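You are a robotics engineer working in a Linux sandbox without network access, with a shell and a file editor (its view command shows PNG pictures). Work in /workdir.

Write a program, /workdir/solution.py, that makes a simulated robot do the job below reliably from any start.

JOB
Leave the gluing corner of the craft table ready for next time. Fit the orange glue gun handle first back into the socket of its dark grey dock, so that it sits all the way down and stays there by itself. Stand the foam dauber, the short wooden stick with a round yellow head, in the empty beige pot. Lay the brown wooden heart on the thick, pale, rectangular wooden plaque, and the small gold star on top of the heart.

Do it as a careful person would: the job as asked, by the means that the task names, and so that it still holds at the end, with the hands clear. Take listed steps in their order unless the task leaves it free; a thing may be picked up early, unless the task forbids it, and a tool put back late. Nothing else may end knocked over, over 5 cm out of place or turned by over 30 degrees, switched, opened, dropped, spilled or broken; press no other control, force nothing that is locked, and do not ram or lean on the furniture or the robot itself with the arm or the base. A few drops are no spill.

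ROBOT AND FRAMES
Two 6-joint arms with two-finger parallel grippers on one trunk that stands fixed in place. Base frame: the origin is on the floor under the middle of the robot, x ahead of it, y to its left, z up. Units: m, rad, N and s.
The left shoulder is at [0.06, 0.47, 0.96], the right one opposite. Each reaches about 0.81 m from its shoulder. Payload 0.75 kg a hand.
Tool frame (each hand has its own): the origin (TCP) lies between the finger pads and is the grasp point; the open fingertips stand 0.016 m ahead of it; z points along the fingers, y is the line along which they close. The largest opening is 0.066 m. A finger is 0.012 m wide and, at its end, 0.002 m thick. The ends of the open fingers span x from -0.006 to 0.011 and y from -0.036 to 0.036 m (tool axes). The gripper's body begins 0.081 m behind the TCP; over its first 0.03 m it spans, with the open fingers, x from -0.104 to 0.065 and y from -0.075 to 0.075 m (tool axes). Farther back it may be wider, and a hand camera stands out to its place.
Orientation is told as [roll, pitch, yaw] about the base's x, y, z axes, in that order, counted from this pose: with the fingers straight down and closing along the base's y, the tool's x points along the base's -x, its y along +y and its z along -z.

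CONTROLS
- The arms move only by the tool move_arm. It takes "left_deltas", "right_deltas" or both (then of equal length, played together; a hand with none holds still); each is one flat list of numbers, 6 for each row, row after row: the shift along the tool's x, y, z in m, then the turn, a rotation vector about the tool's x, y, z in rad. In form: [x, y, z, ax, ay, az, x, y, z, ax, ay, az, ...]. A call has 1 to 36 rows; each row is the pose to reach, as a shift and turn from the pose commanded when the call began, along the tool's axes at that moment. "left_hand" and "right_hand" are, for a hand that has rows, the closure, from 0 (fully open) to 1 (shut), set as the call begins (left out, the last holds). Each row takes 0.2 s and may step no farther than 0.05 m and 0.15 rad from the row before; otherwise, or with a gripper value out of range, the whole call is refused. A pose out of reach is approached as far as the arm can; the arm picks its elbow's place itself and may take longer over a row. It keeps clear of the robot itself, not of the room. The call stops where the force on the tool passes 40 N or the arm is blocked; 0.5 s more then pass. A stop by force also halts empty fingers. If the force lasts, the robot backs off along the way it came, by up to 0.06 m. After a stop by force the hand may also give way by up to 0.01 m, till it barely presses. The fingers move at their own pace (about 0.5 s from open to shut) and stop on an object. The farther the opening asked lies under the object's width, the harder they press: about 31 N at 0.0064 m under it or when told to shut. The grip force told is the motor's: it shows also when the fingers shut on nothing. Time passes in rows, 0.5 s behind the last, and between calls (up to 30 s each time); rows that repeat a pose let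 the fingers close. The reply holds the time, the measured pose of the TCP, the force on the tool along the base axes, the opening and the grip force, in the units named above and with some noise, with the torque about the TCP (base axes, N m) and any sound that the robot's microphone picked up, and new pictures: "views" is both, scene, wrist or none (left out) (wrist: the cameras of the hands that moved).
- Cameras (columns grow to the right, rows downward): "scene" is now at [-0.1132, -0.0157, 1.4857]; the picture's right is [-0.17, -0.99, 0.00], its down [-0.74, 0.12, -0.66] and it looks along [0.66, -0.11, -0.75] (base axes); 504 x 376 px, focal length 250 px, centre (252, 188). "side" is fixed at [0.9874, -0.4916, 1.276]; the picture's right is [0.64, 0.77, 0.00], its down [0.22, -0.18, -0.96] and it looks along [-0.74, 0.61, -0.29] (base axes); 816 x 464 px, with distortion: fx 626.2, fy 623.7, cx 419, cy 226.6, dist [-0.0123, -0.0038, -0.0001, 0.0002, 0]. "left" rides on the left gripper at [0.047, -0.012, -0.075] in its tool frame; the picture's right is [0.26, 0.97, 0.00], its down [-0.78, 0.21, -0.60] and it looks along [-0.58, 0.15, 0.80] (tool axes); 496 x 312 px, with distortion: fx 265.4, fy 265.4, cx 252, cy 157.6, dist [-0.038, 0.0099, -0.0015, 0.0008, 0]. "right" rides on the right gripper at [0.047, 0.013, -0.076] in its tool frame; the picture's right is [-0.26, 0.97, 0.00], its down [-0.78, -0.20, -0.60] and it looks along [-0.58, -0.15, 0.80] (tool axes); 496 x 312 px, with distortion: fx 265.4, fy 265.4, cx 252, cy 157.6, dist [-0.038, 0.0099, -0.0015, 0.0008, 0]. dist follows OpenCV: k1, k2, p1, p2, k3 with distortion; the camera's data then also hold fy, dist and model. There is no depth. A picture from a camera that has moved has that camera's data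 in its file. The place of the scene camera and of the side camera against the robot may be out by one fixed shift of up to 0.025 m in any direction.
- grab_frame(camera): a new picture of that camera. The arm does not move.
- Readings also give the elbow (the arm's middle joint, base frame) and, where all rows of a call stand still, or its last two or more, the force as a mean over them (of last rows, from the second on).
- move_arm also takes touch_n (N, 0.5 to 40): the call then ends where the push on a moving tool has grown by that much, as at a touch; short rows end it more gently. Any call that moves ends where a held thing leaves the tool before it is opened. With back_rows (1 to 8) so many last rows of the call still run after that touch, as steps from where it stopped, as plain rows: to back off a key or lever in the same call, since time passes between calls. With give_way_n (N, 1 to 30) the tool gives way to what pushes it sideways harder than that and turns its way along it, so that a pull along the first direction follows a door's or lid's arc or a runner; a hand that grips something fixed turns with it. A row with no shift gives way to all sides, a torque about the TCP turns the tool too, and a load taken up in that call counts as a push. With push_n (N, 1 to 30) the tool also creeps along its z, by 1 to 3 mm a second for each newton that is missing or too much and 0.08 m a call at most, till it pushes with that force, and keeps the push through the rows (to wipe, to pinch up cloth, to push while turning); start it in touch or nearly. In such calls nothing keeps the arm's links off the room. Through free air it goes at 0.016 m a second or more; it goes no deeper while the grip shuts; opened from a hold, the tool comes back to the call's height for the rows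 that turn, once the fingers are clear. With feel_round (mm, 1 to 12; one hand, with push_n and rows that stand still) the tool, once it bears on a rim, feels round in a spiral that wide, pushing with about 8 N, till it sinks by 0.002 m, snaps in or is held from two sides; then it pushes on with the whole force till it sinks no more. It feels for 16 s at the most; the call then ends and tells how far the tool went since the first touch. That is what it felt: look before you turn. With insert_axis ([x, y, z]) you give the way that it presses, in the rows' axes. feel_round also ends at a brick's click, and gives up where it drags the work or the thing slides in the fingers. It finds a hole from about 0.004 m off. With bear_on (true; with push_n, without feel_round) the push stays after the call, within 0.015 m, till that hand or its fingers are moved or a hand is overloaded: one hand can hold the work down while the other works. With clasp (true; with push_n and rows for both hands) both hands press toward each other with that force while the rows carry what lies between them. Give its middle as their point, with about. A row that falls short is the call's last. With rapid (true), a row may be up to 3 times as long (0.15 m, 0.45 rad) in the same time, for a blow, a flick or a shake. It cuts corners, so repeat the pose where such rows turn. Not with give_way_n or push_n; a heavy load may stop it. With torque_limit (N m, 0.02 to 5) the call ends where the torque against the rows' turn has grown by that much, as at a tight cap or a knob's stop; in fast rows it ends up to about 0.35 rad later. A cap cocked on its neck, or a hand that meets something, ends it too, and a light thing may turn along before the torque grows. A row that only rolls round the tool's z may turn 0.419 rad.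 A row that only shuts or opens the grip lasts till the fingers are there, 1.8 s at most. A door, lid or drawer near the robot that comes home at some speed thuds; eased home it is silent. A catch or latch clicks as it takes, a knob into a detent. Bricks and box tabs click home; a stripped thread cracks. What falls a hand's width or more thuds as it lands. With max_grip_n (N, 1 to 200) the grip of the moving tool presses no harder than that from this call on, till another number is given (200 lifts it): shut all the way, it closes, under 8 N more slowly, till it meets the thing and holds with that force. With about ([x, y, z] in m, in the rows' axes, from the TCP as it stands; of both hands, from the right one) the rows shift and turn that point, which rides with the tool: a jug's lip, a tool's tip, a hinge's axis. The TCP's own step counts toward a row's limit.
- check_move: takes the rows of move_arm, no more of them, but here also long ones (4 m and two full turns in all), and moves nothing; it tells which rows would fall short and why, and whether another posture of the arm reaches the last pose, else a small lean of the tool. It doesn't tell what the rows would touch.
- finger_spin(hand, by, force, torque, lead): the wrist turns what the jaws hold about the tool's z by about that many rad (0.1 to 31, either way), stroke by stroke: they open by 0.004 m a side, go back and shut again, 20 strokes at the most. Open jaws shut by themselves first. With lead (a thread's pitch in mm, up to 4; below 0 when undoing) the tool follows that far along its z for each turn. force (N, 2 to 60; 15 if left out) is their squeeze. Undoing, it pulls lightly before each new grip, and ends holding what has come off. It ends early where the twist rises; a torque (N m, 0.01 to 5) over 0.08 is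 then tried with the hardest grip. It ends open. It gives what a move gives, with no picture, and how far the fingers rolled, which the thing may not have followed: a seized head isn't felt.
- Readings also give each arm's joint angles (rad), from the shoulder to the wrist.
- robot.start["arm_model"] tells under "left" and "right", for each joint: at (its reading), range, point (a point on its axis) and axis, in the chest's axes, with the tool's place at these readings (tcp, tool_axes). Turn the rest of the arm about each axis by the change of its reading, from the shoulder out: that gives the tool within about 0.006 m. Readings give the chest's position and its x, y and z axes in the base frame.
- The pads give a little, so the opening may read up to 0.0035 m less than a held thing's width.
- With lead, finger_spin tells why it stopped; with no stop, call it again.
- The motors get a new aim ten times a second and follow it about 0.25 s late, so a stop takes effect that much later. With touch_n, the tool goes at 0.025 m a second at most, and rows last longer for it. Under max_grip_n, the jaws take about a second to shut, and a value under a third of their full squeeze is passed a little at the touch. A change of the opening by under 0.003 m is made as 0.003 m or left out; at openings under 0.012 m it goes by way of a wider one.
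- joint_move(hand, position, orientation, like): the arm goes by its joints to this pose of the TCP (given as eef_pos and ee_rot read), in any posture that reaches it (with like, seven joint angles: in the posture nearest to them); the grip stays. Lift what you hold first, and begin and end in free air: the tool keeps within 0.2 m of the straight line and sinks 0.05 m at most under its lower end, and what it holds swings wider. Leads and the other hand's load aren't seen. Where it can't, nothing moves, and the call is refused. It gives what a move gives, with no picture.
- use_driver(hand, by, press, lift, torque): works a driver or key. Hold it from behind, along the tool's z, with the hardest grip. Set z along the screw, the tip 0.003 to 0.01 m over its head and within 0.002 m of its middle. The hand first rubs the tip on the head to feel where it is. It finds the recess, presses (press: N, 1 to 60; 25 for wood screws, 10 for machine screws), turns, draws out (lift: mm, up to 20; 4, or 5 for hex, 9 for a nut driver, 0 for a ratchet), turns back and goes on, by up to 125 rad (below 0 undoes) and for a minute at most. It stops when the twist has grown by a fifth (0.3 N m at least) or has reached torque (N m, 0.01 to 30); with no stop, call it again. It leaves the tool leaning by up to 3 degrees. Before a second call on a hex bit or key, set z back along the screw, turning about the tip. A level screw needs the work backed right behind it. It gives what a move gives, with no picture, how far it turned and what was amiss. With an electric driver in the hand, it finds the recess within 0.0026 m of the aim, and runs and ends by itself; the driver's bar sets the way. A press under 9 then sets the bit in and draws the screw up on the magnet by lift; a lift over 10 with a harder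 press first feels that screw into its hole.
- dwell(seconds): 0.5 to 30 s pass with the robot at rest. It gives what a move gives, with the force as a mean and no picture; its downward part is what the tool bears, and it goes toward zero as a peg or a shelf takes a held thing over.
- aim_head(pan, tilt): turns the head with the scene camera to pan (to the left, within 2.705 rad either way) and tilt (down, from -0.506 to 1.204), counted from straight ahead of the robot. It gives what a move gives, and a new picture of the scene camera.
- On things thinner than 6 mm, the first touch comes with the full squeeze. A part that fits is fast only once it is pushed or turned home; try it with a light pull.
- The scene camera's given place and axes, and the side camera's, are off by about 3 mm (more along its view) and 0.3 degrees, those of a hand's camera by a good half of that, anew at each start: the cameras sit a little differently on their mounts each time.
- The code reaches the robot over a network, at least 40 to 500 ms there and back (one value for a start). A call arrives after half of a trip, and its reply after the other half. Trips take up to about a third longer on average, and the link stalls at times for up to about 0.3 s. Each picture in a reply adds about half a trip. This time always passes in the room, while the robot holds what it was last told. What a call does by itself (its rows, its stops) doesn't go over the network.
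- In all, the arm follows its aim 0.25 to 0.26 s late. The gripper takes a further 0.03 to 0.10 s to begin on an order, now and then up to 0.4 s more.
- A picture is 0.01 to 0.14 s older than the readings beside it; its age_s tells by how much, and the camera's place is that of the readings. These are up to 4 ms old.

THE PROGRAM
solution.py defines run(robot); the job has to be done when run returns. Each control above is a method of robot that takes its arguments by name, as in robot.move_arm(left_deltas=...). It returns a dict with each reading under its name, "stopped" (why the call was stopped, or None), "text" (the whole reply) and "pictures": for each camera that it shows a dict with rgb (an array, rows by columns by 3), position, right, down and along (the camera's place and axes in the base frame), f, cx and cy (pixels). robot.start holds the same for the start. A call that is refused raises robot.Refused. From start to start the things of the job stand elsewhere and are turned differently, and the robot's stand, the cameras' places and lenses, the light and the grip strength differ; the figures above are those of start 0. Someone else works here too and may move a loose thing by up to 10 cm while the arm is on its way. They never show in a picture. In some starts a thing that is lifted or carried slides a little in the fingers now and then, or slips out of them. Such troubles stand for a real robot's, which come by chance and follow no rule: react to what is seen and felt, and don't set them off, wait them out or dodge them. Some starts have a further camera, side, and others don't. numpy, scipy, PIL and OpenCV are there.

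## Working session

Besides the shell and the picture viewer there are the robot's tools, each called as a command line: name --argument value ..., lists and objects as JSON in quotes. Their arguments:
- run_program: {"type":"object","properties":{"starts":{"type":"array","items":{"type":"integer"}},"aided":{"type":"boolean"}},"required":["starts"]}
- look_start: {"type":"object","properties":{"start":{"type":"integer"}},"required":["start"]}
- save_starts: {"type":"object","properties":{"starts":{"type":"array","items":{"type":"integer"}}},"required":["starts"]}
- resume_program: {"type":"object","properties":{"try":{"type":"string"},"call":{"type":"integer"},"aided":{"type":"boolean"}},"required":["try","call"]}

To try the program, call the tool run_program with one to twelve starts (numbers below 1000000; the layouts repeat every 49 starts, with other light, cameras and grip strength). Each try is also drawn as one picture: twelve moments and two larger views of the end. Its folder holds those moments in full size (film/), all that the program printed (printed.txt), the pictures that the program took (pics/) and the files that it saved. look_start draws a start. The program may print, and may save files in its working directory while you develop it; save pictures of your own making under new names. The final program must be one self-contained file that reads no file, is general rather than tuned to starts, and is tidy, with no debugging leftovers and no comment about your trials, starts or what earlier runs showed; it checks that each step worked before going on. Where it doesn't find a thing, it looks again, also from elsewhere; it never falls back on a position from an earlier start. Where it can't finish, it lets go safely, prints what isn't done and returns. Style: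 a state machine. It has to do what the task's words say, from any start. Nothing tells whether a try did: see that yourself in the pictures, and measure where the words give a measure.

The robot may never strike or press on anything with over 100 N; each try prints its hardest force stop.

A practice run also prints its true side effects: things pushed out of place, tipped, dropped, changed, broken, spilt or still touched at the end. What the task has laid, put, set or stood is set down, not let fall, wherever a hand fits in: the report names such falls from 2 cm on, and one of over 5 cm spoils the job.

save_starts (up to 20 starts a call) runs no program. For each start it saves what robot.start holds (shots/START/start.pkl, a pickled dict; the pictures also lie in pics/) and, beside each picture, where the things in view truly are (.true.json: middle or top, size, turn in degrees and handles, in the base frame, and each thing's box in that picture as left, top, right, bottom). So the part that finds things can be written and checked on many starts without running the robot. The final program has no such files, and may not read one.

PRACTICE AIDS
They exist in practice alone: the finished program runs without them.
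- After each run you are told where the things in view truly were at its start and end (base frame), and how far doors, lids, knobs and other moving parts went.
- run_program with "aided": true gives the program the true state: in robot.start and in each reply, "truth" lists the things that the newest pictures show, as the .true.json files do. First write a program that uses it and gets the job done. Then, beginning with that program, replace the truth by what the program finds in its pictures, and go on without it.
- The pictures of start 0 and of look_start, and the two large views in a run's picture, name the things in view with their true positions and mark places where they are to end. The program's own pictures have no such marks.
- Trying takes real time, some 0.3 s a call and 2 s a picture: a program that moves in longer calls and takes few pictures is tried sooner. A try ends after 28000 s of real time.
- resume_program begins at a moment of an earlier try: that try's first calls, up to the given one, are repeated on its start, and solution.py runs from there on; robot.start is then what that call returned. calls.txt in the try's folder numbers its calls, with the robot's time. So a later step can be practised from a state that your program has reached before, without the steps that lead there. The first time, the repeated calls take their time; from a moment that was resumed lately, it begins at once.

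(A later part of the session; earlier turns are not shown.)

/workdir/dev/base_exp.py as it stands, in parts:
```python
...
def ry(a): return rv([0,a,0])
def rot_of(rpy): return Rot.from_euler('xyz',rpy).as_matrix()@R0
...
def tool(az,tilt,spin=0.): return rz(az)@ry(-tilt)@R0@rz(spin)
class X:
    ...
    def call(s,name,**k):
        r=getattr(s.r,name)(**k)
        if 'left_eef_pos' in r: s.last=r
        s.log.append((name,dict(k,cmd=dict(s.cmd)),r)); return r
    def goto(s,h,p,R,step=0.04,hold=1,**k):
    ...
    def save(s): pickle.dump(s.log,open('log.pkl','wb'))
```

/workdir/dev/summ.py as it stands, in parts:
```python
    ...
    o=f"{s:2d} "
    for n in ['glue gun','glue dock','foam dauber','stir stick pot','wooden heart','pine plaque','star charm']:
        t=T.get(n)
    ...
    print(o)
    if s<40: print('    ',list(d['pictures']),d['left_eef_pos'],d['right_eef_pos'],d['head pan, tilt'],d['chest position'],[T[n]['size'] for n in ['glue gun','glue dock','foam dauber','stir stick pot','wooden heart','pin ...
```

View /workdir/pics/m3.png

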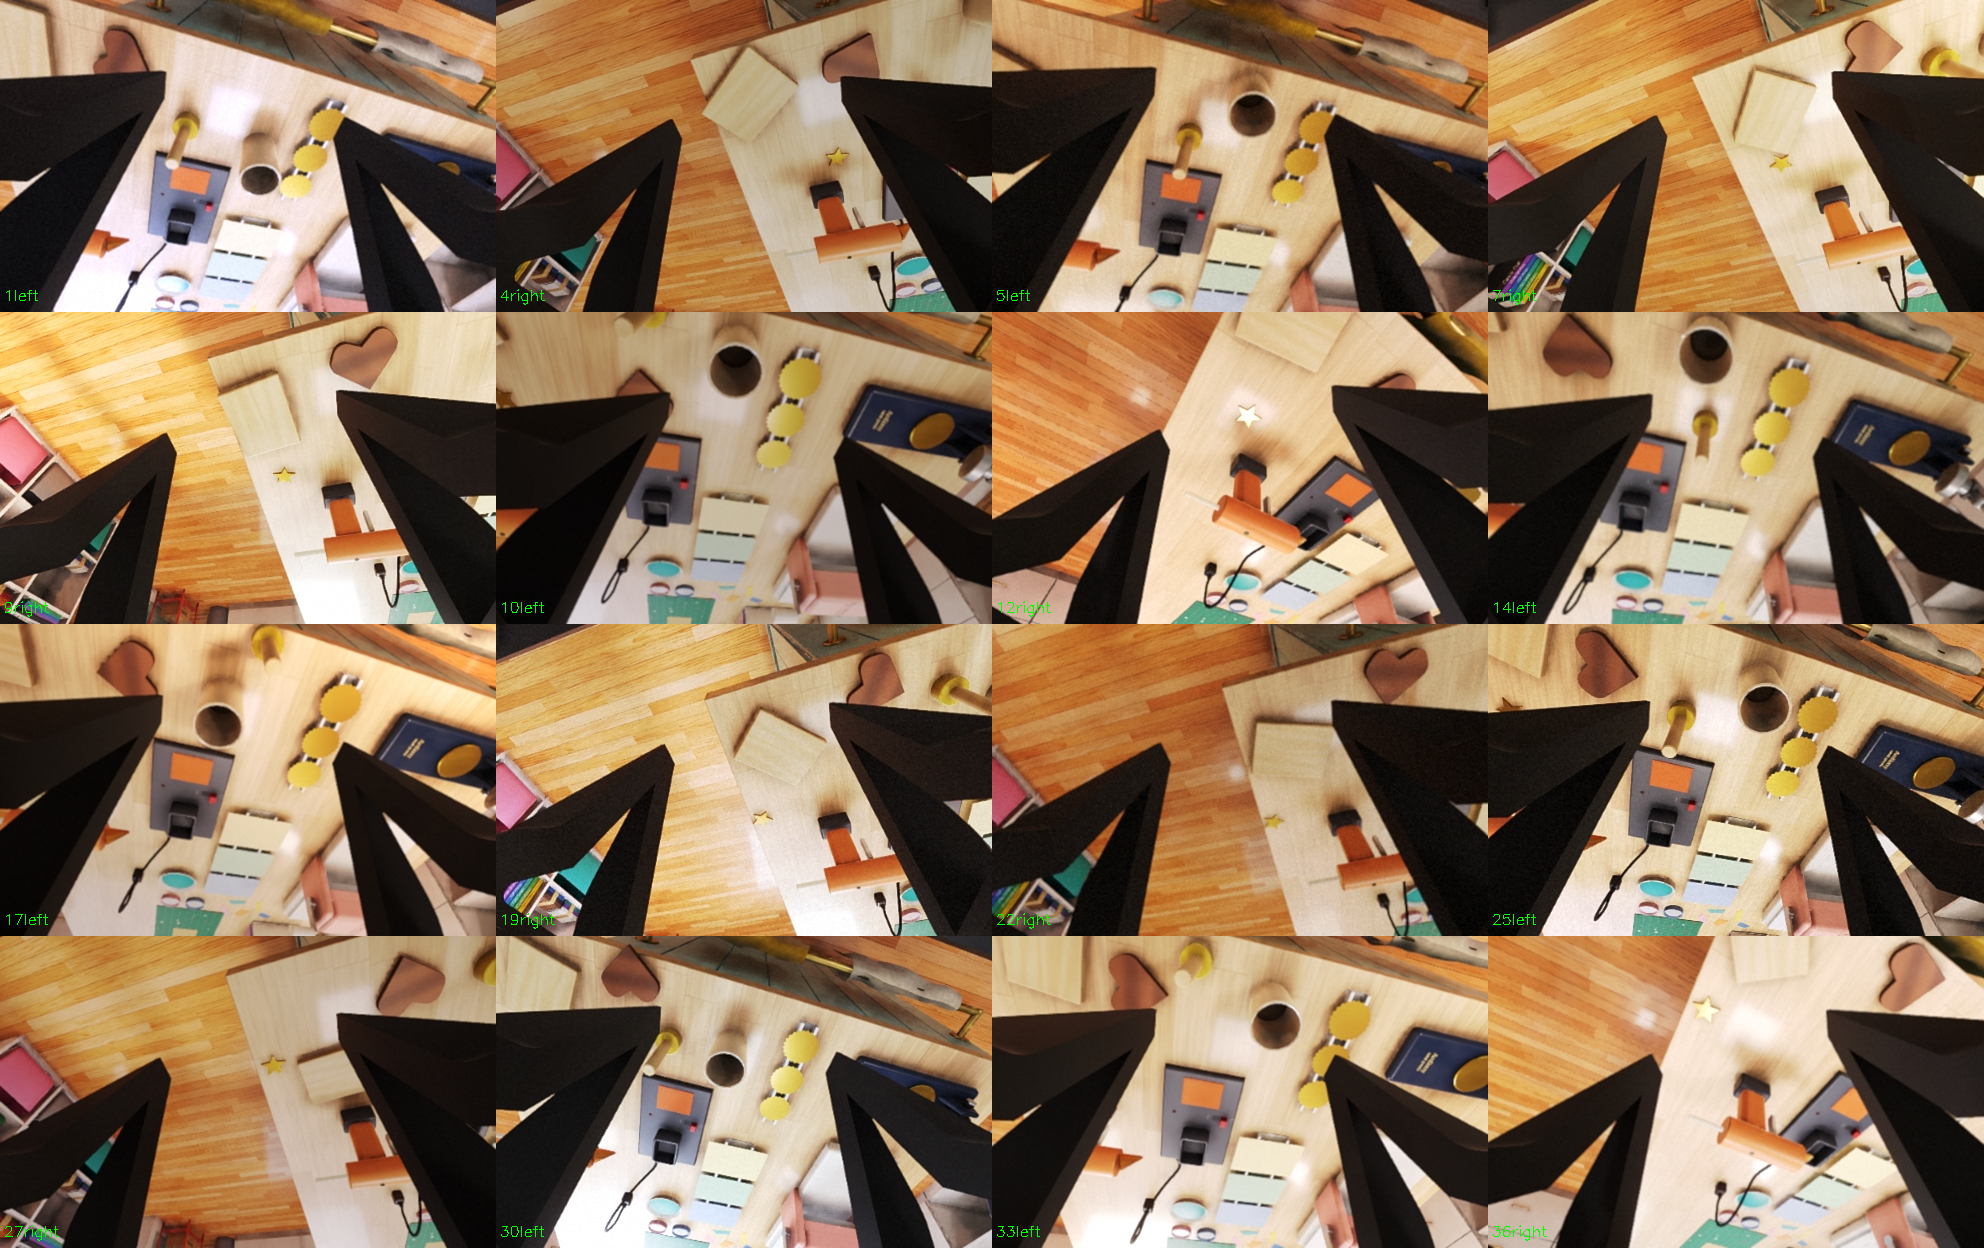

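```bash
cd /workdir; cat > dev/vis0.py <<'E'
import numpy as np, cv2, math
from scipy.spatial.transform import Rotation as Rot
X,Y,Z=np.eye(3)
def rv(v): return Rot.from_rotvec(v).as_matrix()
def lg(R): return Rot.from_matrix(R).as_rotvec()
def rz(a): return rv([0,0,a])
def unit(v): return v/np.maximum(np.linalg.norm(v,axis=-1,keepdims=True),1e-12)
def pose(R=np.eye(3),p=(0,0,0)):
    T=np.eye(4);T[:3,:3]=R;T[:3,3]=p;return T
def app(T,P): return np.asarray(P)@T[:3,:3].T+T[:3,3]
inv=np.linalg.inv
def nudged(T,d): return pose(rv(d[3:])@T[:3,:3],T[:3,3]+d[:3])
class Shape:
    def __init__(s): s.rows=[]; s.solids=[]
    def edge(s,p,t,n1,n2,r=0.,crease=0,tag=0): s.rows.append(np.r_[p,unit(np.array(t,float)),n1,n2,r,crease,tag])
    def line(s,a,b,n1,n2,r=0.,crease=0,n=6,tag=0):
        a,b=np.array(a,float),np.array(b,float)
        for u in (np.arange(n)+.5)/n: s.edge(a+(b-a)*u,b-a,n1,n2,r,crease,tag)
    def solid(s,N,D): s.solids.append((np.array(N,float),np.array(D,float)))
    def box(s,lo,hi,r=0.,crease=0,n=(6,6,4),tag=0,solid=True,bottom=True):
        lo,hi=np.array(lo,float),np.array(hi,float);E=np.eye(3)
        if solid: s.solid(np.r_[E,-E],np.r_[hi,-lo]-0.3*r)
        c,h=(lo+hi)/2,(hi-lo)/2-r
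        for k in range(3):
            i,j=(k+1)%3,(k+2)%3
            for a in(-1,1):
                for b in(-1,1):
                    m=c+a*h[i]*E[i]+b*h[j]*E[j]
                    if not bottom and k<2 and m[2]<c[2]: continue
                    s.line(m-h[k]*E[k],m+h[k]*E[k],a*E[i],b*E[j],r,crease,n[k],tag)
    def ring(s,c,ax,R,face,r=0.,crease=0,n=24,a0=0,a1=2*math.pi,inner=False,tag=0):
        u=X if abs(ax[2])>.9 else Z; v=np.cross(ax,u)
        for a in a0+(a1-a0)*(np.arange(n)+.5)/n:
            o=u*math.cos(a)+v*math.sin(a)
            s.edge(c+(R-r)*o-r*face*ax,np.cross(ax,o),face*ax,-o if inner else o,r,crease,tag)
    def rod(s,a,b,R,r=0.,crease=0,n=8,m=24,ends=(1,1),side=True,solid=True,tag=0):
        a,b=np.array(a,float),np.array(b,float);ax=unit(b-a)
        u=X if abs(ax[2])>.9 else Z; v=np.cross(ax,u)
        if solid:
            O=np.array([u*math.cos(t)+v*math.sin(t) for t in np.arange(12)*math.pi/6])
            s.solid(np.r_[O,[ax,-ax]],np.r_[O@a+R*.95,ax@b-.3*r,-ax@a-.3*r])
        if side:
            for sg in(-1,1): s.line(a,b,sg*ax,0*ax,R,2,n,tag)
        if ends[0]: s.ring(a,ax,R,-1,r,crease,m,tag=tag)
        if ends[1]: s.ring(b,ax,R,1,r,crease,m,tag=tag)
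    def outline(s,V,z0,z1,n=4,crease=1,tag=0,r=0.):
        for a,b in zip(V,np.roll(V,-1,0)): s.wall(a,b,z0,z1,n,crease,tag,r)
    def wall(s,a,b,z0,z1,n,crease=1,tag=0,r=0.):
        t=unit(np.array(b)-a);o=np.array([t[1],-t[0],0])
        s.line(np.r_[a,z1-r]-r*o,np.r_[b,z1-r]-r*o,Z,o,r,crease,n,tag)
        if z0 is not None: s.line(np.r_[a,z0+r]-r*o,np.r_[b,z0+r]-r*o,-Z,o,r,0,n,tag+1)
    def done(s):
        A=np.array(s.rows); s.p,s.t,s.n1,s.n2=A[:,0:3],A[:,3:6],A[:,6:9],A[:,9:12]; s.r,s.kind,s.tag=A[:,12],A[:,13],A[:,14]; return s
    def contour(s,eye):
        v=unit(eye-s.p); a=(s.n1*v).sum(1); b=(s.n2*v).sum(1)
        m=unit(np.cross(s.t,v)); tube=s.kind==2
        sg=np.where(tube,(s.n1*s.t).sum(1),np.sign((m*(s.n1+s.n2)).sum(1)))
        m=m*sg[:,None]
        sil=(a*b<0)|tube; cre=(a>0)&(b>0)&(s.kind==1)
        P=s.p+s.r[:,None]*np.where(cre[:,None],unit(s.n1+s.n2),m)
        return P,m,sil,cre
    def hides(s,eye,P,gap=0.002):
        D=eye-P; L=np.linalg.norm(D,axis=1); D=D/L[:,None]; out=np.zeros(len(P),bool)
        for N,d in s.solids:
            den=D@N.T; num=d-0.0004-P@N.T
            t=num/np.where(abs(den)<1e-9,1e-9,den)
            t0=np.where(den<=-1e-9,t,gap).max(1); t1=np.where(den>-1e-9,t,L[:,None]).min(1)
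            out|=np.maximum(t0,gap)<np.minimum(t1,L)
        return out
def rect(x0,x1,y0,y1): return np.array([[x0,y0],[x1,y0],[x1,y1],[x0,y1]])
G=dict(fl=.052,fw=.032,fh=.028,fr=.003,fx=0.,hl0=-.019,hl1=.019,hw=.028,hr=.007,b0=-.04,b1=.07,bz=.117,br=.019,brr=.003,
 d0=-.06,d1=.14,dw=.12,dh=.014,dr=.003,sl=.066,sw=.046,sh=.042,sr=.003,il=.058,iw=.038,p0=.065,p1=.125,pw=.06,pz=.015,
 hR=.018,hH=.02,sR=.007,dH=.1,pR=.028,pI=.025,pH=.08,pB=.026,ha=.045,hh=.01,hy=0.,ql=.11,qw=.085,qh=.014,qr=.001,so=.016,si=.007,st=.004)
def models(g):
    g=type('G',(),g); M={}
    s=M['gun']=Shape()
    s.box([g.fx-g.fl/2,-g.fw/2,0],[g.fx+g.fl/2,g.fw/2,g.fh],g.fr,n=(8,6,4),tag=0)
    s.box([g.hl0,-g.hw/2,g.fh-.002],[g.hl1,g.hw/2,g.bz],g.hr,n=(0,0,12),tag=1)
    s.rod([g.b0,0,g.bz],[g.b1,0,g.bz],g.br,g.brr,n=16,tag=2)
    s.box([.027,-.006,.06],[.036,.006,.1],n=(0,0,0))
    s.rod([.07,0,g.bz-.003],[.09,0,g.bz-.005],.01,side=False,ends=(0,0))
    s.rod([-.085,0,g.bz],[-.04,0,g.bz],.005,side=False,ends=(0,0))
    s=M['dock']=Shape()
    s.box([g.d0,-g.dw/2,0],[g.d1,g.dw/2,g.dh],g.dr,n=(20,12,0),tag=0)
    s.box([-g.sl/2,-g.sw/2,g.dh-.01],[g.sl/2,g.sw/2,g.sh],g.sr,n=(8,6,4),tag=1,bottom=False)
    s.outline(rect(-g.il/2,g.il/2,-g.iw/2,g.iw/2)[::-1],None,g.sh,7,tag=2)
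    V=rect(g.p0,g.p1,-g.pw/2,g.pw/2); s.outline(V,None,g.pz,8,tag=3)
    s=M['dauber']=Shape()
    s.rod([0,0,0],[0,0,g.hH],g.hR,.002,n=3,tag=0)
    s.rod([0,0,g.hH],[0,0,g.dH],g.sR,.001,n=12,m=10,ends=(0,1),tag=1)
    s=M['pot']=Shape()
    s.rod([0,0,0],[0,0,g.pH],g.pR,.001,n=10,ends=(0,0),tag=0); s.ring(0*Z,Z,g.pB,-1,.001,tag=2); s.ring(g.pH*Z,Z,g.pR,1,.001,tag=0)
    s.ring(g.pH*Z,Z,g.pI,1,crease=1,inner=True,tag=1,n=32)
    s=M['heart']=Shape()
    a=g.ha; q=a/math.sqrt(2); o=np.array([0,g.hy-(1.5*q+a/2)/2])
    arc=np.radians(np.linspace(-45,135,15)); A=np.c_[q/2+a/2*np.cos(arc),1.5*q+a/2*np.sin(arc)]
    side=np.linspace([0,0],A[0],9)[:-1]; half=np.r_[side,A]
    V=np.r_[half,half[-2:0:-1]*[-1,1]]+o; s.outline(V,0,g.hh,1)
    for sg in(-1,1):
        c=np.r_[o+[sg*q/2,1.5*q],0]; s.rod(c,c+g.hh*Z,a/2,side=False,ends=(0,0))
    N=np.array([[1,1,0],[1,-1,0],[-1,1,0],[-1,-1,0]])/math.sqrt(2); s.solid(np.r_[N,[Z,-Z]],np.r_[N@np.r_[o+[0,q],0]+a/2,g.hh,0])
    s=M['plaque']=Shape(); s.box([-g.ql/2,-g.qw/2,0],[g.ql/2,g.qw/2,g.qh],g.qr,crease=1,n=(14,11,0))
    s=M['star']=Shape()
    t=np.arange(10)*math.pi/5+math.pi/2; V=np.c_[np.cos(t),np.sin(t)]*np.tile([g.so,g.si],5)[:,None]
    s.outline(V,0,g.st,3)
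    for k in range(0,10,2):
        W=np.array([V[k-1],V[k],V[k+1],-V[k]*.3]); e=unit(np.roll(W,-1,0)-W); N=np.c_[e[:,1],-e[:,0],np.zeros(4)]
        s.solid(np.r_[N,[Z,-Z]],np.r_[(N[:,:2]*W).sum(1),g.st,0])
    return {k:v.done() for k,v in M.items()}
class View:
    def __init__(s,p):
        s.rgb=p['rgb']; s.h,s.w=s.rgb.shape[:2]
        U,_,Vt=np.linalg.svd(np.array([p['right'],p['down'],p['along']]).T)
        s.T=pose(U@Vt,p['position']); s.f=np.array([p['f'],p.get('fy',p['f'])]); s.c=np.array([p['cx'],p['cy']])-.5; s.k=p.get('dist',np.zeros(5))
        s.img=cv2.GaussianBlur(np.sqrt(s.rgb.astype(np.float32)/255),(0,0),.7)
    def proj(s,P,T=None):
        T=s.T if T is None else T
        Q=(P-T[:3,3])@T[:3,:3]; z=np.maximum(Q[...,2],1e-3); x=np.clip(Q[...,0]/z,-3,3); y=np.clip(Q[...,1]/z,-3,3)
        r=np.minimum(x*x+y*y,2); k=s.k; d=1+r*(k[0]+r*k[1])
        u=np.stack([x*d+2*k[2]*x*y+k[3]*(r+2*x*x),y*d+k[2]*(r+2*y*y)+2*k[3]*x*y],-1)*s.f+s.c
        return np.where(Q[...,2:]>.005,u,-999)
    def at(s,img,u):
        u=u.astype(np.float32); sh=u.shape[:-1]; u=u.reshape(sh[0],-1,2)
        o=cv2.remap(img,u,None,cv2.INTER_LINEAR,borderMode=cv2.BORDER_REPLICATE); return o.reshape(sh+img.shape[2:])
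    def inside(s,u,m=3): return (u[...,0]>m)&(u[...,1]>m)&(u[...,0]<s.w-1-m)&(u[...,1]<s.h-1-m)
NAMES={'gun':'glue gun','dock':'glue dock','dauber':'foam dauber','pot':'stir stick pot','heart':'wooden heart','plaque':'pine plaque','star':'star charm'}
def truth_poses(things):
    T={t['name']:t for t in things}; o={}
    for k,n in NAMES.items():
        if n not in T: continue
        t=T[n]; c=np.array(t.get('centre',t.get('top'))); a=math.radians(t['yaw']); z=t['foot_top_z'][0] if k!='dock' else .86
        if k in('gun','dock'): a-=math.pi/2
        p=np.r_[c[:2],z]
        if k=='gun': p=p-rz(a)@[.0065,0,0]
        if k=='star': p=p-rz(a)@[0,.0015,0]
        o[k]=pose(rz(a),p)
    return o
def samples(v,T,M,W,name):
    Tw=W[name]; eye=T[:3,3]; s=M[name]
    P,m,sil,cre=s.contour(app(inv(Tw),eye)); idx=np.flatnonzero(sil|cre)
    Pw=app(Tw,P[idx]); ok=v.inside(v.proj(Pw,T))
    for k in W:
        I=inv(W[k]); ok&=~M[k].hides(app(I,eye),app(I,Pw))
    if getattr(v,'mask',None) is not None: ok&=v.at(v.mask,v.proj(Pw,T))==0
    idx=idx[ok]; Pw=Pw[ok]
    return idx,Pw,m[idx]@Tw[:3,:3].T,sil[idx]
def draw(v,T,M,W,sc=3,box=None):
    im=cv2.resize(v.rgb[...,::-1],None,fx=sc,fy=sc,interpolation=cv2.INTER_CUBIC)
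    for k in W:
        idx,P,m,sil=samples(v,T,M,W,k)
        for u,s in zip(v.proj(P,T),sil): cv2.circle(im,tuple(np.round((u+.5)*sc-.5).astype(int).tolist()),1,(0,255,0) if s else (255,255,0),-1)
    return im
E
cat > dev/t1.py <<'E'
import sys; sys.path.insert(0,'dev')
from vis0 import *
import pickle,json,glob
M=models(G)
def load(s):
    d=pickle.load(open(f'shots/{s}/start.pkl','rb')); th=[]
    for f in glob.glob(f'shots/{s}/pics/*.true.json'): th+=json.load(open(f))['things']
    return d,truth_poses(th)
if __name__=='__main__':
    ims=[]
    for s,c in [(0,'side'),(3,'side'),(0,'right'),(25,'left')]:
        d,W=load(s); v=View(d['pictures'][c]); im=draw(v,v.T,M,W,2)
        if c=='side':
            u=v.proj(np.array([W[k][:3,3] for k in W])).mean(0)*2; x=int(np.clip(u[0]-496,0,im.shape[1]-992)); im=im[-624:,x:x+992]
        ims.append(im)
    cv2.imwrite('pics/m4.png',np.vstack([np.hstack(ims[:2]),np.hstack(ims[2:])]))
E
python3 dev/t1.py
```

```text
(no output)
```

View /workdir/pics/m4.png

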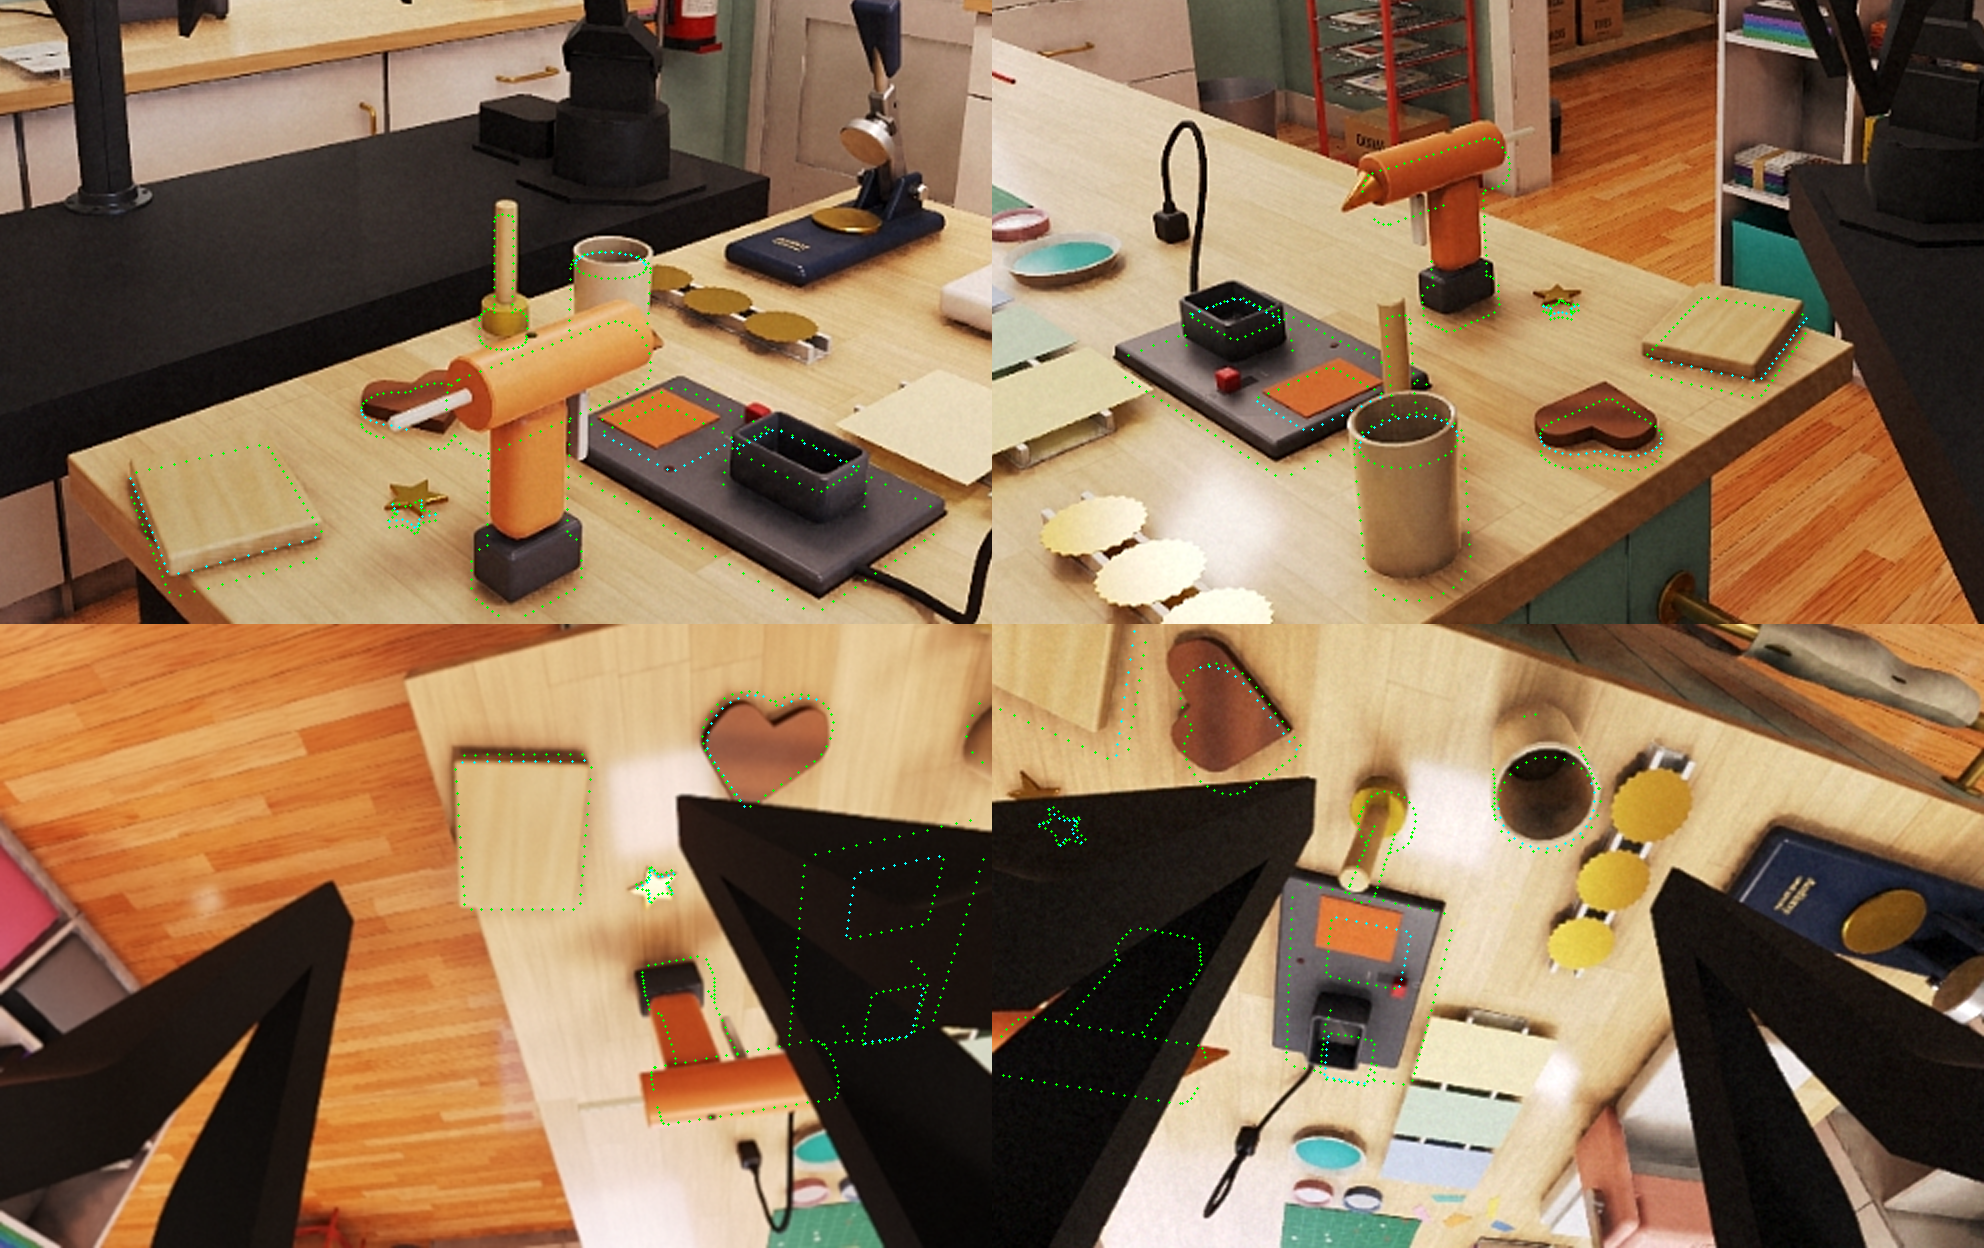

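```bash
cd /workdir; cat > dev/fit0.py <<'E'
import sys; sys.path.insert(0,'dev')
from t1 import *
def resp(v):
    gx=cv2.Sobel(v.img,cv2.CV_32F,1,0,ksize=3)/8; gy=cv2.Sobel(v.img,cv2.CV_32F,0,1,ksize=3)/8
    a,b,c=(gx*gx).sum(2),(gx*gy).sum(2),(gy*gy).sum(2)
    R=[np.sqrt(np.maximum(a*math.cos(t)**2+2*b*math.cos(t)*math.sin(t)+c*math.sin(t)**2,0)) for t in np.arange(8)*math.pi/8]
    R=[np.maximum(R[k]-R[(k+4)%8],0) for k in range(8)]
    R=[r/(r+.03) for r in R]
    if getattr(v,'mask',None) is not None: R=[r*(v.mask==0) for r in R]
    return [cv2.copyMakeBorder(cv2.GaussianBlur(r.astype(np.float32),(0,0),1.2),60,60,60,60,0) for r in R]
def geom(v,T,P,m):
    u=v.proj(P,T); J=np.stack([(v.proj(P+1e-4*e,T)-u)/1e-4 for e in np.eye(3)],-1)
    return u,J
def obs(v,T,M,W,names=None):
    o=[]
    for k in names or W:
        idx,P,m,sil=samples(v,T,M,W,k)
        if len(idx)==0: continue
        u,J=geom(v,T,P,m); t=unit(np.einsum('nij,nj->ni',J,M[k].t[idx]@W[k][:3,:3].T)); n=np.c_[t[:,1],-t[:,0]]
        n*=np.where((np.einsum('nij,nj->ni',J,m)*n).sum(1)<0,-1,1)[:,None]
        o.append((k,idx,P,u,n,np.einsum('ni,nij->nj',n,J)))
    return o
def find(v,u,n,L):
    s=np.arange(-L-1,L+1.01,.5); t=np.c_[n[:,1],-n[:,0]]
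    pr=sum(v.at(v.img,u[:,None]+s[None,:,None]*n[:,None]+j*t[:,None]) for j in(-1,0,1))/3
    g=np.linalg.norm(pr[:,2:]-pr[:,:-2],axis=2); s=s[1:-1]
    pk=(g[:,1:-1]>=g[:,2:])&(g[:,1:-1]>=g[:,:-2]); sc=pk*g[:,1:-1]*np.exp(-.5*(s[1:-1]/(L*.7))**2)
    k=sc.argmax(1)+1; i=np.arange(len(u)); a,b,c=g[i,k-1],g[i,k],g[i,k+1]
    return s[k]+.25*(a-c)/np.minimum(a-2*b+c,-1e-6), np.where(sc.max(1)>0,b,0)
def coarse(v,T,M,W,S=36,rolls=(0,),piv=None):
    R=resp(v); best=(-1,)
    for r in rolls:
        T1=pose(T[:3,:3]@rz(r),T[:3,3]); A=np.zeros((2*S+1,2*S+1),np.float32)
        o=obs(v,T1,M,W)
        if not o: return T
        for k,idx,P,u,n,g in o:
            for (x,y),b in zip(np.round(u).astype(int)+60,np.round(np.arctan2(n[:,1],n[:,0])*8/math.pi).astype(int)%8): A+=R[b][y-S:y+S+1,x-S:x+S+1]
        A/=sum(len(x[1]) for x in o)
        j=np.unravel_index(A.argmax(),A.shape)
        if A.max()>best[0]: best=(A.max(),T1,np.array(j[::-1])-S,o)
    _,T1,sh,o=best; P=np.concatenate([x[2] for x in o]); tg=np.concatenate([x[3] for x in o])+sh
    for _ in range(3):
        u=v.proj(P,T1); J=np.stack([(v.proj(P,nudged(T1,1e-4*e))-u).ravel()/1e-4 for e in np.eye(6)],1)
        Pr=np.diag(1/np.array([.003]*3+[.05]*3)**2)*len(P)*4
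        T1=nudged(T1,np.linalg.solve(J.T@J+Pr,J.T@(tg-u).ravel()))
    return T1
def refine(v,T,M,W,Ls=(8,6,5,4,3,3,2,2),T0=None):
    T0=T if T0 is None else T0
    for L in Ls:
        o=obs(v,T,M,W)
        if not o: return T,None
        P,u,n,g=[np.concatenate([x[i] for x in o]) for i in(2,3,4,5)]
        e,st=find(v,u,n,L); J=-np.c_[g,np.cross(P-T[:3,3],g)]; d=np.zeros(6)
        Pr=np.diag(1/np.array([.02]*3+[.1]*3)**2); x=np.r_[T[:3,3]-T0[:3,3],lg(T[:3,:3]@T0[:3,:3].T)]
        for _ in range(5):
            w=(st>.012)*np.minimum(st/.05,1)/(1+((e-J@d)/(L/4))**2)**2
            H=J.T@(J*w[:,None])+Pr; d=np.linalg.solve(H,J.T@(w*e)-Pr@x)
        T=nudged(T,d)
    return T,(o,e-J@d,w,J,H)
def fmask(hand):
    ims=[]
    for s in range(40):
        r=load(s)[0]['pictures'][hand]['rgb']; ims.append(r.max(2)<60)
    m=(np.mean(ims,0)>.5).astype(np.uint8); return cv2.dilate(m,np.ones((15,15),np.uint8))
if __name__=='__main__':
    g=dict(G,so=.021,si=.009); D=[]
    M=models(g); FM={h:fmask(h) for h in('left','right')}; pickle.dump(FM,open('dev/fm.pkl','wb'))
    for s in range(40):
        d,W=load(s)
        for c in('side','left','right'):
            if c!='side' and abs(d[c+'_eef_pos'][1])>.4: continue
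            v=View(d['pictures'][c]); v.mask=FM.get(c); T=coarse(v,v.T,M,W,rolls=np.radians([0] if c=='side' else[-6,-4,-2,0,2,4,6])); T,r=refine(v,T,M,W,T0=v.T)
            if r and r[2].mean()>.3: D.append([s,c,v,W,T])
            else: print('bad',s,c,r and r[2].mean())
    keys=[k for k in g if k not in('dH','pH','hh','qh','st','sh','fx','qr','hr','fr','sr','dr','brr','pz')]
    for it in range(7):
        M=models(g); Ms=[models(dict(g,**{k:g[k]+1e-4})) for k in keys]; H=np.eye(len(keys))/.003**2; b=np.zeros(len(keys))
        for x in D:
            s,c,v,W,T=x; T,r=refine(v,T,M,W,(4,3,3) if it<4 else (2,2),v.T); x[4]=T; o,e,w,J,Hc=r; Js=[]
            for k,idx,P,u,n,gg in o:
                eye=app(inv(W[k]),T[:3,3]); Js.append(np.stack([((app(W[k],m[k].contour(eye)[0][idx])-P)*gg).sum(1)/1e-4 for m in Ms],1))
            Js=np.concatenate(Js); B=Js.T@(J*w[:,None]); H+=Js.T@(Js*w[:,None])-B@np.linalg.solve(Hc,B.T); b+=Js.T@(w*e)
        dd=np.linalg.solve(H,b)
        for k,x in zip(keys,dd): g[k]+=1.3*x
    print({k:round(g[k]*1000,1) for k in keys}); pickle.dump((g,[(s,c,T) for s,c,v,W,T in D]),open('dev/g.pkl','wb'))
E
time python3 dev/fit0.py
```

```text
bad 28 side 0.29380622476613333
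bad 34 side 0.2858708196806013
{'fl': np.float64(50.1), 'fw': np.float64(29.9), 'fh': np.float64(30.0), 'hl0': np.float64(-18.6), 'hl1': np.float64(16.8), 'hw': np.float64(25.6), 'b0': np.float64(-39.8), 'b1': np.float64(70.3), 'bz': np.float64(118.8), 'br': np.float64(18.8), 'd0': np.float64(-61.5), 'd1': np.float64(140.3), 'dw': np.float64(120.6), 'dh': np.float64(10.7), 'sl': np.float64(64.4), 'sw': np.float64(43.5), 'il': np.float64(59.7), 'iw': np.float64(37.8), 'p0': np.float64(67.0), 'p1': np.float64(130.2), 'pw': np.float64(60.1), 'hR': np.float64(17.7), 'hH': np.float64(21.4), 'sR': np.float64(7.6), 'pR': np.float64(27.4), 'pI': np.float64(24.3), 'pB': np.float64(25.9), 'ha': np.float64(43.9), 'hy': np.float64(1.0), 'ql': np.float64(109.2), 'qw': np.float64(84.4), 'so': np.float64(18.2), 'si': np.float64(9.0)}
real	1m0.375s
user	0m58.800s
sys	0m1.672s
```

```bash
cd /workdir; cat > dev/err0.py <<'E'
import sys; sys.path.insert(0,'dev')
from fit0 import *
from base_exp import rot_of
np.set_printoptions(precision=1,suppress=True,linewidth=200)
g,D=pickle.load(open('dev/g.pkl','rb')); M=models(g); FM=pickle.load(open('dev/fm.pkl','rb'))
def err(r,h,v,T):
    H=pose(rot_of(r[h+'_ee_rot']),r[h+'_eef_pos']); Ht=T@inv(v.T)@H
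    w=lg(Ht[:3,:3]@H[:3,:3].T)
    return (Ht[:3,3]-H[:3,3])*1000,np.degrees(w),np.degrees(H[:3,:3].T@w)
if __name__=='__main__':
  if len(sys.argv)<2:
    for s,c,T in D:
        if c=='right' or (c=='left' and s<20):
            d,W=load(s); v=View(d['pictures'][c]); print(s,c,*err(d,c,v,T)[:2])
  else:
    L=pickle.load(open(sys.argv[1]+'/log.pkl','rb')); W=load(int(sys.argv[1].split('start')[1])%49)[1]; out=[]
    for i,(n,k,r) in enumerate(L):
        for h in('left','right'):
            if h not in r.get('pictures',{}): continue
            v=View(r['pictures'][h]); v.mask=FM[h]; T=coarse(v,v.T,M,W,rolls=np.radians([-6,-4,-2,0,2,4,6])); T,q=refine(v,T,M,W,T0=v.T)
            if q is None or q[2].sum()<40: continue
            sd=np.sqrt(np.diag(inv(q[4])))
            print(i,h,*err(r,h,v,T),'q',np.degrees(r[h+'_joint angles']).round(0)[[0,1,3,4,5,6]],'n%d %.2f'%(len(q[2]),q[2].mean()),'sd %.1f %.2f'%(sd[:3].max()*1000,np.degrees(sd[3:].max())))
            out.append((i,h,r[h+'_joint angles'],v.T,T,q[4],q[2].mean(),r[h+'_eef_pos'],r[h+'_ee_rot'],r[h+'_contact_force'],r[h+'_torque']))
    pickle.dump(out,open(sys.argv[1]+'/err.pkl','wb'))
E
python3 dev/err0.py; python3 dev/err0.py runs/003_start0
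```

```text
0 left [ 1.5 -2.  -4.3] [ 0.4 -2.2 -3.8]
0 right [-1.6  4.3  0.5] [-1.  -0.3  1.7]
1 left [ 0.9 -0.3 -3.4] [-0.2  0.2  1.9]
2 left [-2.1 -5.2 -0.9] [ 0.1 -2.1  0.6]
2 right [ 3.4 -0.7  1.7] [-1.7  0.   0.1]
3 left [-1.9  8.1 -0.3] [-1.   2.8  3.5]
3 right [ 4.3 -5.7  2.4] [-2.3  0.5  0.3]
4 left [ 2.8  3.3 -2. ] [ 2.  -1.3  1.2]
4 right [-3.9 -0.7  6.8] [ 1.7  1.3 -1.3]
5 left [ 4.   7.8 -1.6] [0.8 3.1 0.6]
6 left [ 1.2  6.4 -0. ] [0.3 2.7 1.4]
6 right [-0.9 -2.   1.6] [0.5 2.6 0.6]
7 left [4.  1.7 1.2] [ 2.3 -1.7 -0.1]
7 right [-2.7  1.8  3. ] [ 1.7  1.7 -4.9]
8 left [-0.6  5.9  3.7] [0.5 1.3 0.6]
8 right [-0.3  3.2  2.1] [-0.6 -2.4  2.3]
9 left [ 2.1 -3.8 -2.5] [ 3.2 -3.9 -0.7]
9 right [ 3.2  2.7 -0.7] [-2.5 -3.4 -0.8]
10 left [ 2.  -5.9 -3.8] [ 2.2 -3.4 -2.1]
11 left [-2.7 -0.9  3.8] [-1.2 -0.4 -1. ]
11 right [-2.9  4.   1.1] [ 2.   1.  -0.2]
12 right [ 2.8 -3.8  4. ] [-1.6  0.   2. ]
13 left [ 1.   5.5 -3.1] [ 0.5  0.6 -3.4]
13 right [0.1 5.7 0.4] [-0.1 -2.3  1.5]
14 left [ 1.1 10.2  1.2] [2.7 0.3 2.7]
15 left [ 1.8  3.  -1.7] [ 0.7  1.1 -1.4]
16 left [-2.1  0.4  2.4] [-1.  -0.2 -3. ]
17 left [ 2.8 -3.4 -3.7] [ 1.3 -3.9  0.9]
18 left [ 0.8  3.3 -3.2] [ 1.8 -1.7  0.4]
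18 right [-3.8 -2.7  0.9] [-2.4 -0.8 -1.3]
19 left [-4.9  1.1  1.1] [-1.7  1.8 -0.6]
19 right [-6.8  3.7  4.3] [ 1.8  0.9 -1.8]
20 right [ 3.4  1.4 -1.6] [-0.8 -0.6 -0.7]
21 right [-5.9  7.4  5.1] [2.5 1.6 1.1]
22 right [-2.7 -3.   5. ] [2.5 1.6 0.2]
27 right [ 3.1  4.8 -3. ] [-2.3 -2.3 -1.4]
28 right [-2.8 -7.2 -2.5] [-1.1  1.8 -3.3]
29 right [ 2.3 -1.2 -0.2] [-0.3  1.8 -4.2]
32 right [ 3.3  1.1 -0.5] [-1.7 -1.4  1.5]
34 right [ 2.2 -1.3  0.5] [-0.8  0.5  0.5]
35 right [3.  2.4 2.3] [-1.6 -1.1  2.7]
36 right [ 2.   3.3 -2.7] [-2.7 -2.5 -2.3]
37 right [ 1.3 -4.7 -0.6] [-1.2 -0.4 -2.8]
0 left [ 1.4 -2.1 -4.2] [ 0.4 -2.2 -3.8] [-0.4 -2.2  3.8] q [ 61.  27.  39.   0. 115.  61.] n377 0.47 sd 1.0 0.15
0 right [-1.7  4.1  0.4] [-1.  -0.3  1.7] [ 1.  -0.3 -1.7] q [ 50.   5.  71.   0. 105.  49.] n250 0.43 sd 1.9 0.32
3 left [ 1.2 -1.2 -3. ] [ 0.6 -2.1 -3.8] [-0.6 -2.1  3.8] q [ 52.  28.  37.   0. 115.  52.] n281 0.44 sd 1.1 0.19
4 left [ 1.1 -2.5 -3.7] [ 0.7 -1.9 -3.7] [-1.9 -0.7  3.7] q [ 52.  29.  36.   0. 115.   2.] n429 0.45 sd 0.9 0.15
5 left [ 2.7 -1.5 -4. ] [ 0.6 -1.5 -3.9] [-1.6 -0.5  3.9] q [ 47.  35.  32.   0. 112.  -3.] n334 0.46 sd 1.1 0.18
6 left [ 1.  -1.8 -3.9] [ 0.6 -1.7 -3.6] [-1.8 -0.3  3.6] q [ 51.  45.  14.   0. 120. -11.] n335 0.46 sd 0.8 0.16
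7 left [ 0.9 -4.2 -0.7] [ 1.3 -1.7 -3.5] [-0.  -2.1  3.5] q [ 51.  44.  16.   0. 119.  89.] n157 0.46 sd 1.6 0.34
8 left [ 1.3 -4.6 -1.1] [ 1.4 -1.6 -3.5] [-0.2 -2.2  3.5] q [ 51.  44.  16.   1. 120.  88.] n160 0.48 sd 1.3 0.27
12 left [ 6.3 -7.9  1. ] [ 3.   0.5 -4. ] [-1.5 -2.2  4.2] q [ 71.  10. 103. -51.  97.  37.] n123 0.70 sd 1.8 0.30
15 left [ 3.7 -3.8  1.9] [ 2.7  0.1 -4.4] [-1.3 -2.4  4.4] q [ 65.  15.  87. -46.  96.  34.] n79 0.66 sd 3.6 0.52
16 left [ 3.2 -1.  -1.4] [ 1.2 -1.8 -5. ] [ 1.7 -2.2  4.7] q [ 67.  20.  71. -19.  94. 102.] n104 0.57 sd 0.9 0.25
17 left [ 0.   0.4 -1.3] [ 1.6 -1.7 -4.3] [ 1.1 -2.3  4.2] q [ 61.  58.  14. -20. 110.  91.] n189 0.46 sd 0.7 0.15
18 left [ 0.7 -2.2  0.9] [ 0.9 -1.6 -4.9] [ 1.8 -1.9  4.5] q [ 60.  52.  39. -19.  94.  95.] n147 0.42 sd 0.5 0.21
21 right [-3.8  3.5 -2.8] [-0.7 -0.6  1.6] [ 0.7 -0.6 -1.6] q [ 52.  29.  35.  -0. 116.  52.] n360 0.46 sd 1.1 0.19
22 right [-3.8  1.5 -2.9] [-0.9 -1.   1.4] [ 1.4  0.  -1.4] q [ 52.  29.  35.  -0. 116.   2.] n360 0.48 sd 1.2 0.17
23 right [-3.8  0.7 -2.6] [-0.9 -0.9  1.5] [ 1.3  0.1 -1.5] q [ 48.  35.  33.   0. 112.  -2.] n313 0.50 sd 1.0 0.18
24 right [-3.4  1.3 -3.6] [-0.9 -1.   1.3] [ 1.3  0.3 -1.3] q [ 51.  46.  13.   0. 121. -11.] n353 0.48 sd 0.8 0.15
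25 right [-1.3  4.1  0. ] [-0.2 -0.1  1.6] [ 0.1 -0.2 -1.6] q [ 51.  45.  16.   0. 119.  89.] n209 0.45 sd 1.8 0.38
26 right [-0.9  4.1 -0.7] [-0.2 -0.   1.5] [ 0.2 -0.2 -1.5] q [ 51.  45.  16.   0. 119.  89.] n208 0.42 sd 1.9 0.40
30 right [-0.5  0.6  0.2] [-1.3  0.2  1.7] [ 0.7 -1.  -1.8] q [ 71.  11. 103. -51.  98.  39.] n155 0.58 sd 2.0 0.31
31 right [1.4 0.5 4. ] [-1.4 -0.   1.8] [ 1.3  0.7 -1.7] q [ 72.  11. 101. -51. 101. -38.] n167 0.42 sd 1.1 0.23
32 right [0.7 1.5 4.8] [-1.5  0.2  1.4] [ 1.3  0.6 -1.5] q [ 67.  11. 104. -66. 102. -40.] n94 0.45 sd 2.8 0.59
33 right [-1.8  2.1  1.3] [-1.4  0.2  1.3] [ 0.8 -0.5 -1.7] q [ 65.  16.  87. -46.  97.  36.] n110 0.55 sd 1.6 0.31
34 right [-1.7  4.8 -1.3] [-0.7 -0.2  2. ] [-0.2 -0.6 -2. ] q [ 67.  21.  70. -19.  94. 104.] n126 0.49 sd 1.7 0.38
35 right [-1.8  6.2 -1.1] [-1.2  0.2  1.2] [ 0.6 -0.6 -1.5] q [ 61.  57.  15. -21. 110.  92.] n244 0.44 sd 0.7 0.17
36 right [-1.   2.8 -0.8] [-0.9  0.7  2.2] [ 0.3 -0.1 -2.4] q [ 60.  52.  38. -20.  94.  96.] n157 0.31 sd 0.6 0.18
```

```bash
cd /workdir; cat >> dev/base_exp.py <<'E'
SG={'left':-1,'right':1}
def fkq(h,q):
    s=SG[h]; S=np.array([.06,-.47*s,.96]); A=rz(s*q[0])@ry(q[1]); B=A@ry(q[2]); W=S+A@[.0595,0,.3]+B@[0,0,.3]
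    R=B@rz(s*q[3])@ry(q[4])@rz(s*q[5]); return W+R@[0,0,.1997],R
def ikq(h,p,R):
    s=SG[h]; S=np.array([.06,-.47*s,.96]); W=np.array(p)-R@[0,0,.1997]-S; d=np.linalg.norm(W); L1=math.hypot(.0595,.3); o=math.atan2(.0595,.3)
    if d>.585: return None
    e=math.acos((d*d-L1*L1-.09)/(2*L1*.3)); a=math.atan2(W[1],W[0]); q2=math.atan2(math.hypot(*W[:2]),W[2])-math.atan2(.3*math.sin(e),L1+.3*math.cos(e))-o
    N=(rz(a)@ry(q2+e+o)).T@R; q5=math.atan2(N[1,2],N[0,2]); q6=math.acos(N[2,2]); q7=math.atan2(N[2,1],-N[2,0])
    q=np.array([s*a,q2,e+o,s*q5,q6,s*q7])
    return q if q6<2.15 and q6>.3 and abs(q7)<2.9 and abs(q5)<2 and q2<1.18 else None
def jgo(x,h,q1,**k):
    p0,R0_=x.cmd[h]; q0=np.array(x.last[h+'_joint angles'])[[0,1,3,4,5,6]]
    for n in range(2,35):
        Ps=[(p0,R0_)]+[fkq(h,q0+(q1-q0)*(i+1)/n) for i in range(n)]
        if all(np.linalg.norm(a[0]-b[0])<.04 and np.linalg.norm(lg(a[1].T@b[1]))<.135 for a,b in zip(Ps,Ps[1:])): break
    rows=[np.r_[R0_.T@(p-p0),lg(R0_.T@R)] for p,R in Ps[1:]+Ps[-1:]]
    x.cmd[h]=Ps[-1]; r=x.call('move_arm',**{h+'_deltas':[float(v) for v in np.ravel(rows)]},**k)
    pm,Rm=x.pose(h); print(h,'t',r['time'],'err',np.round((pm-Ps[-1][0])*1000,1),np.round(np.degrees(lg(Rm@Ps[-1][1].T)),1),'F',r[h+'_contact_force'],r['stopped'],'out of reach' in r['text'])
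    return r
E
cat > dev/exp2.py <<'E'
def run(robot):
    x=X(robot); rng=np.random.default_rng(int(robot.start['left_eef_pos'][0]*1e4))
    T={t['name']:np.array(t.get('centre',t.get('top'))) for t in robot.start['truth']}
    try:
        D=np.radians
        for h in('left','right'): jgo(x,h,ikq(h,[.3,-.47*SG[h],1.2],tool(0,0)))
        x.call('aim_head',pan=0,tilt=.85)
        for h in('left','right'):
            s=SG[h]; n=0
            jgo(x,h,ikq(h,[.3,-.15*s,1.15],tool(D(50*s),0)),views='wrist')
            while n<16:
                tg=T[rng.choice(['glue dock','glue gun','glue gun dock','stir stick pot','wooden heart'])].copy(); tg[2]=.88
                R=tool(D(s*rng.uniform(0,90)),D(rng.uniform(-10,50)),D(rng.uniform(-150,150)))
                al=R@[-.58,-.15*s,.8]; p=tg-al*rng.uniform(.18,.4)-R@[.047,.013*s,-.076]; q=ikq(h,p,R)
                if q is None or p[1]*s>.2 or p[1]*s<-.25: continue
                q0=np.array(x.last[h+'_joint angles'])[[0,1,3,4,5,6]]
                if abs(q-q0).max()>2.2: continue
                ok=True
                for u in np.linspace(0,1,10):
                    pp,RR=fkq(h,q0+(q-q0)*u); C=np.array([[a,b,-.081] for a in(-.104,.065) for b in(-.075,.075)]+[[0,.036,.016],[0,-.036,.016]])@RR.T+pp
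                    ok&=C[:,2].min()>1.02
                if ok: jgo(x,h,q,views='wrist'); n+=1
            jgo(x,h,ikq(h,[.35,-.1*s,1.06],tool(D(50*s),0)),views='wrist')
            p,R=x.cmd[h]
            if robot.start['right_eef_pos'][1]<-.5:
                for c in(.2,.4,.6,.8,1.,0.): x.goto(h,p,R,hold=3,views='wrist',**{h+'_hand':c})
            else:
                for d in([0,1,0],[0,-1,0],[1,0,0],[-1,0,0],[0,0,-1],[0,0,1]):
                    for k in range(4): p=p+np.array(d)*.002; x.goto(h,p,R,hold=0)
            jgo(x,h,ikq(h,[.3,-.15*s,1.15],tool(D(50*s),0))); jgo(x,h,ikq(h,[.3,-.47*s,1.2],tool(0,0)))
    finally: x.save(); print('\n'*3+'.'*3000)
E
cat dev/base_exp.py dev/exp2.py | sed "s/; print('\\\\n'\*3+'.'\*3000)//" > solution.py; tail -1 solution.py
```

```text
    finally: x.save()
```

run_program --starts '[1,9]' --aided true

```text
start 1: the simulator could not run this start; take another

start 9: the simulator could not run this start; take another
```

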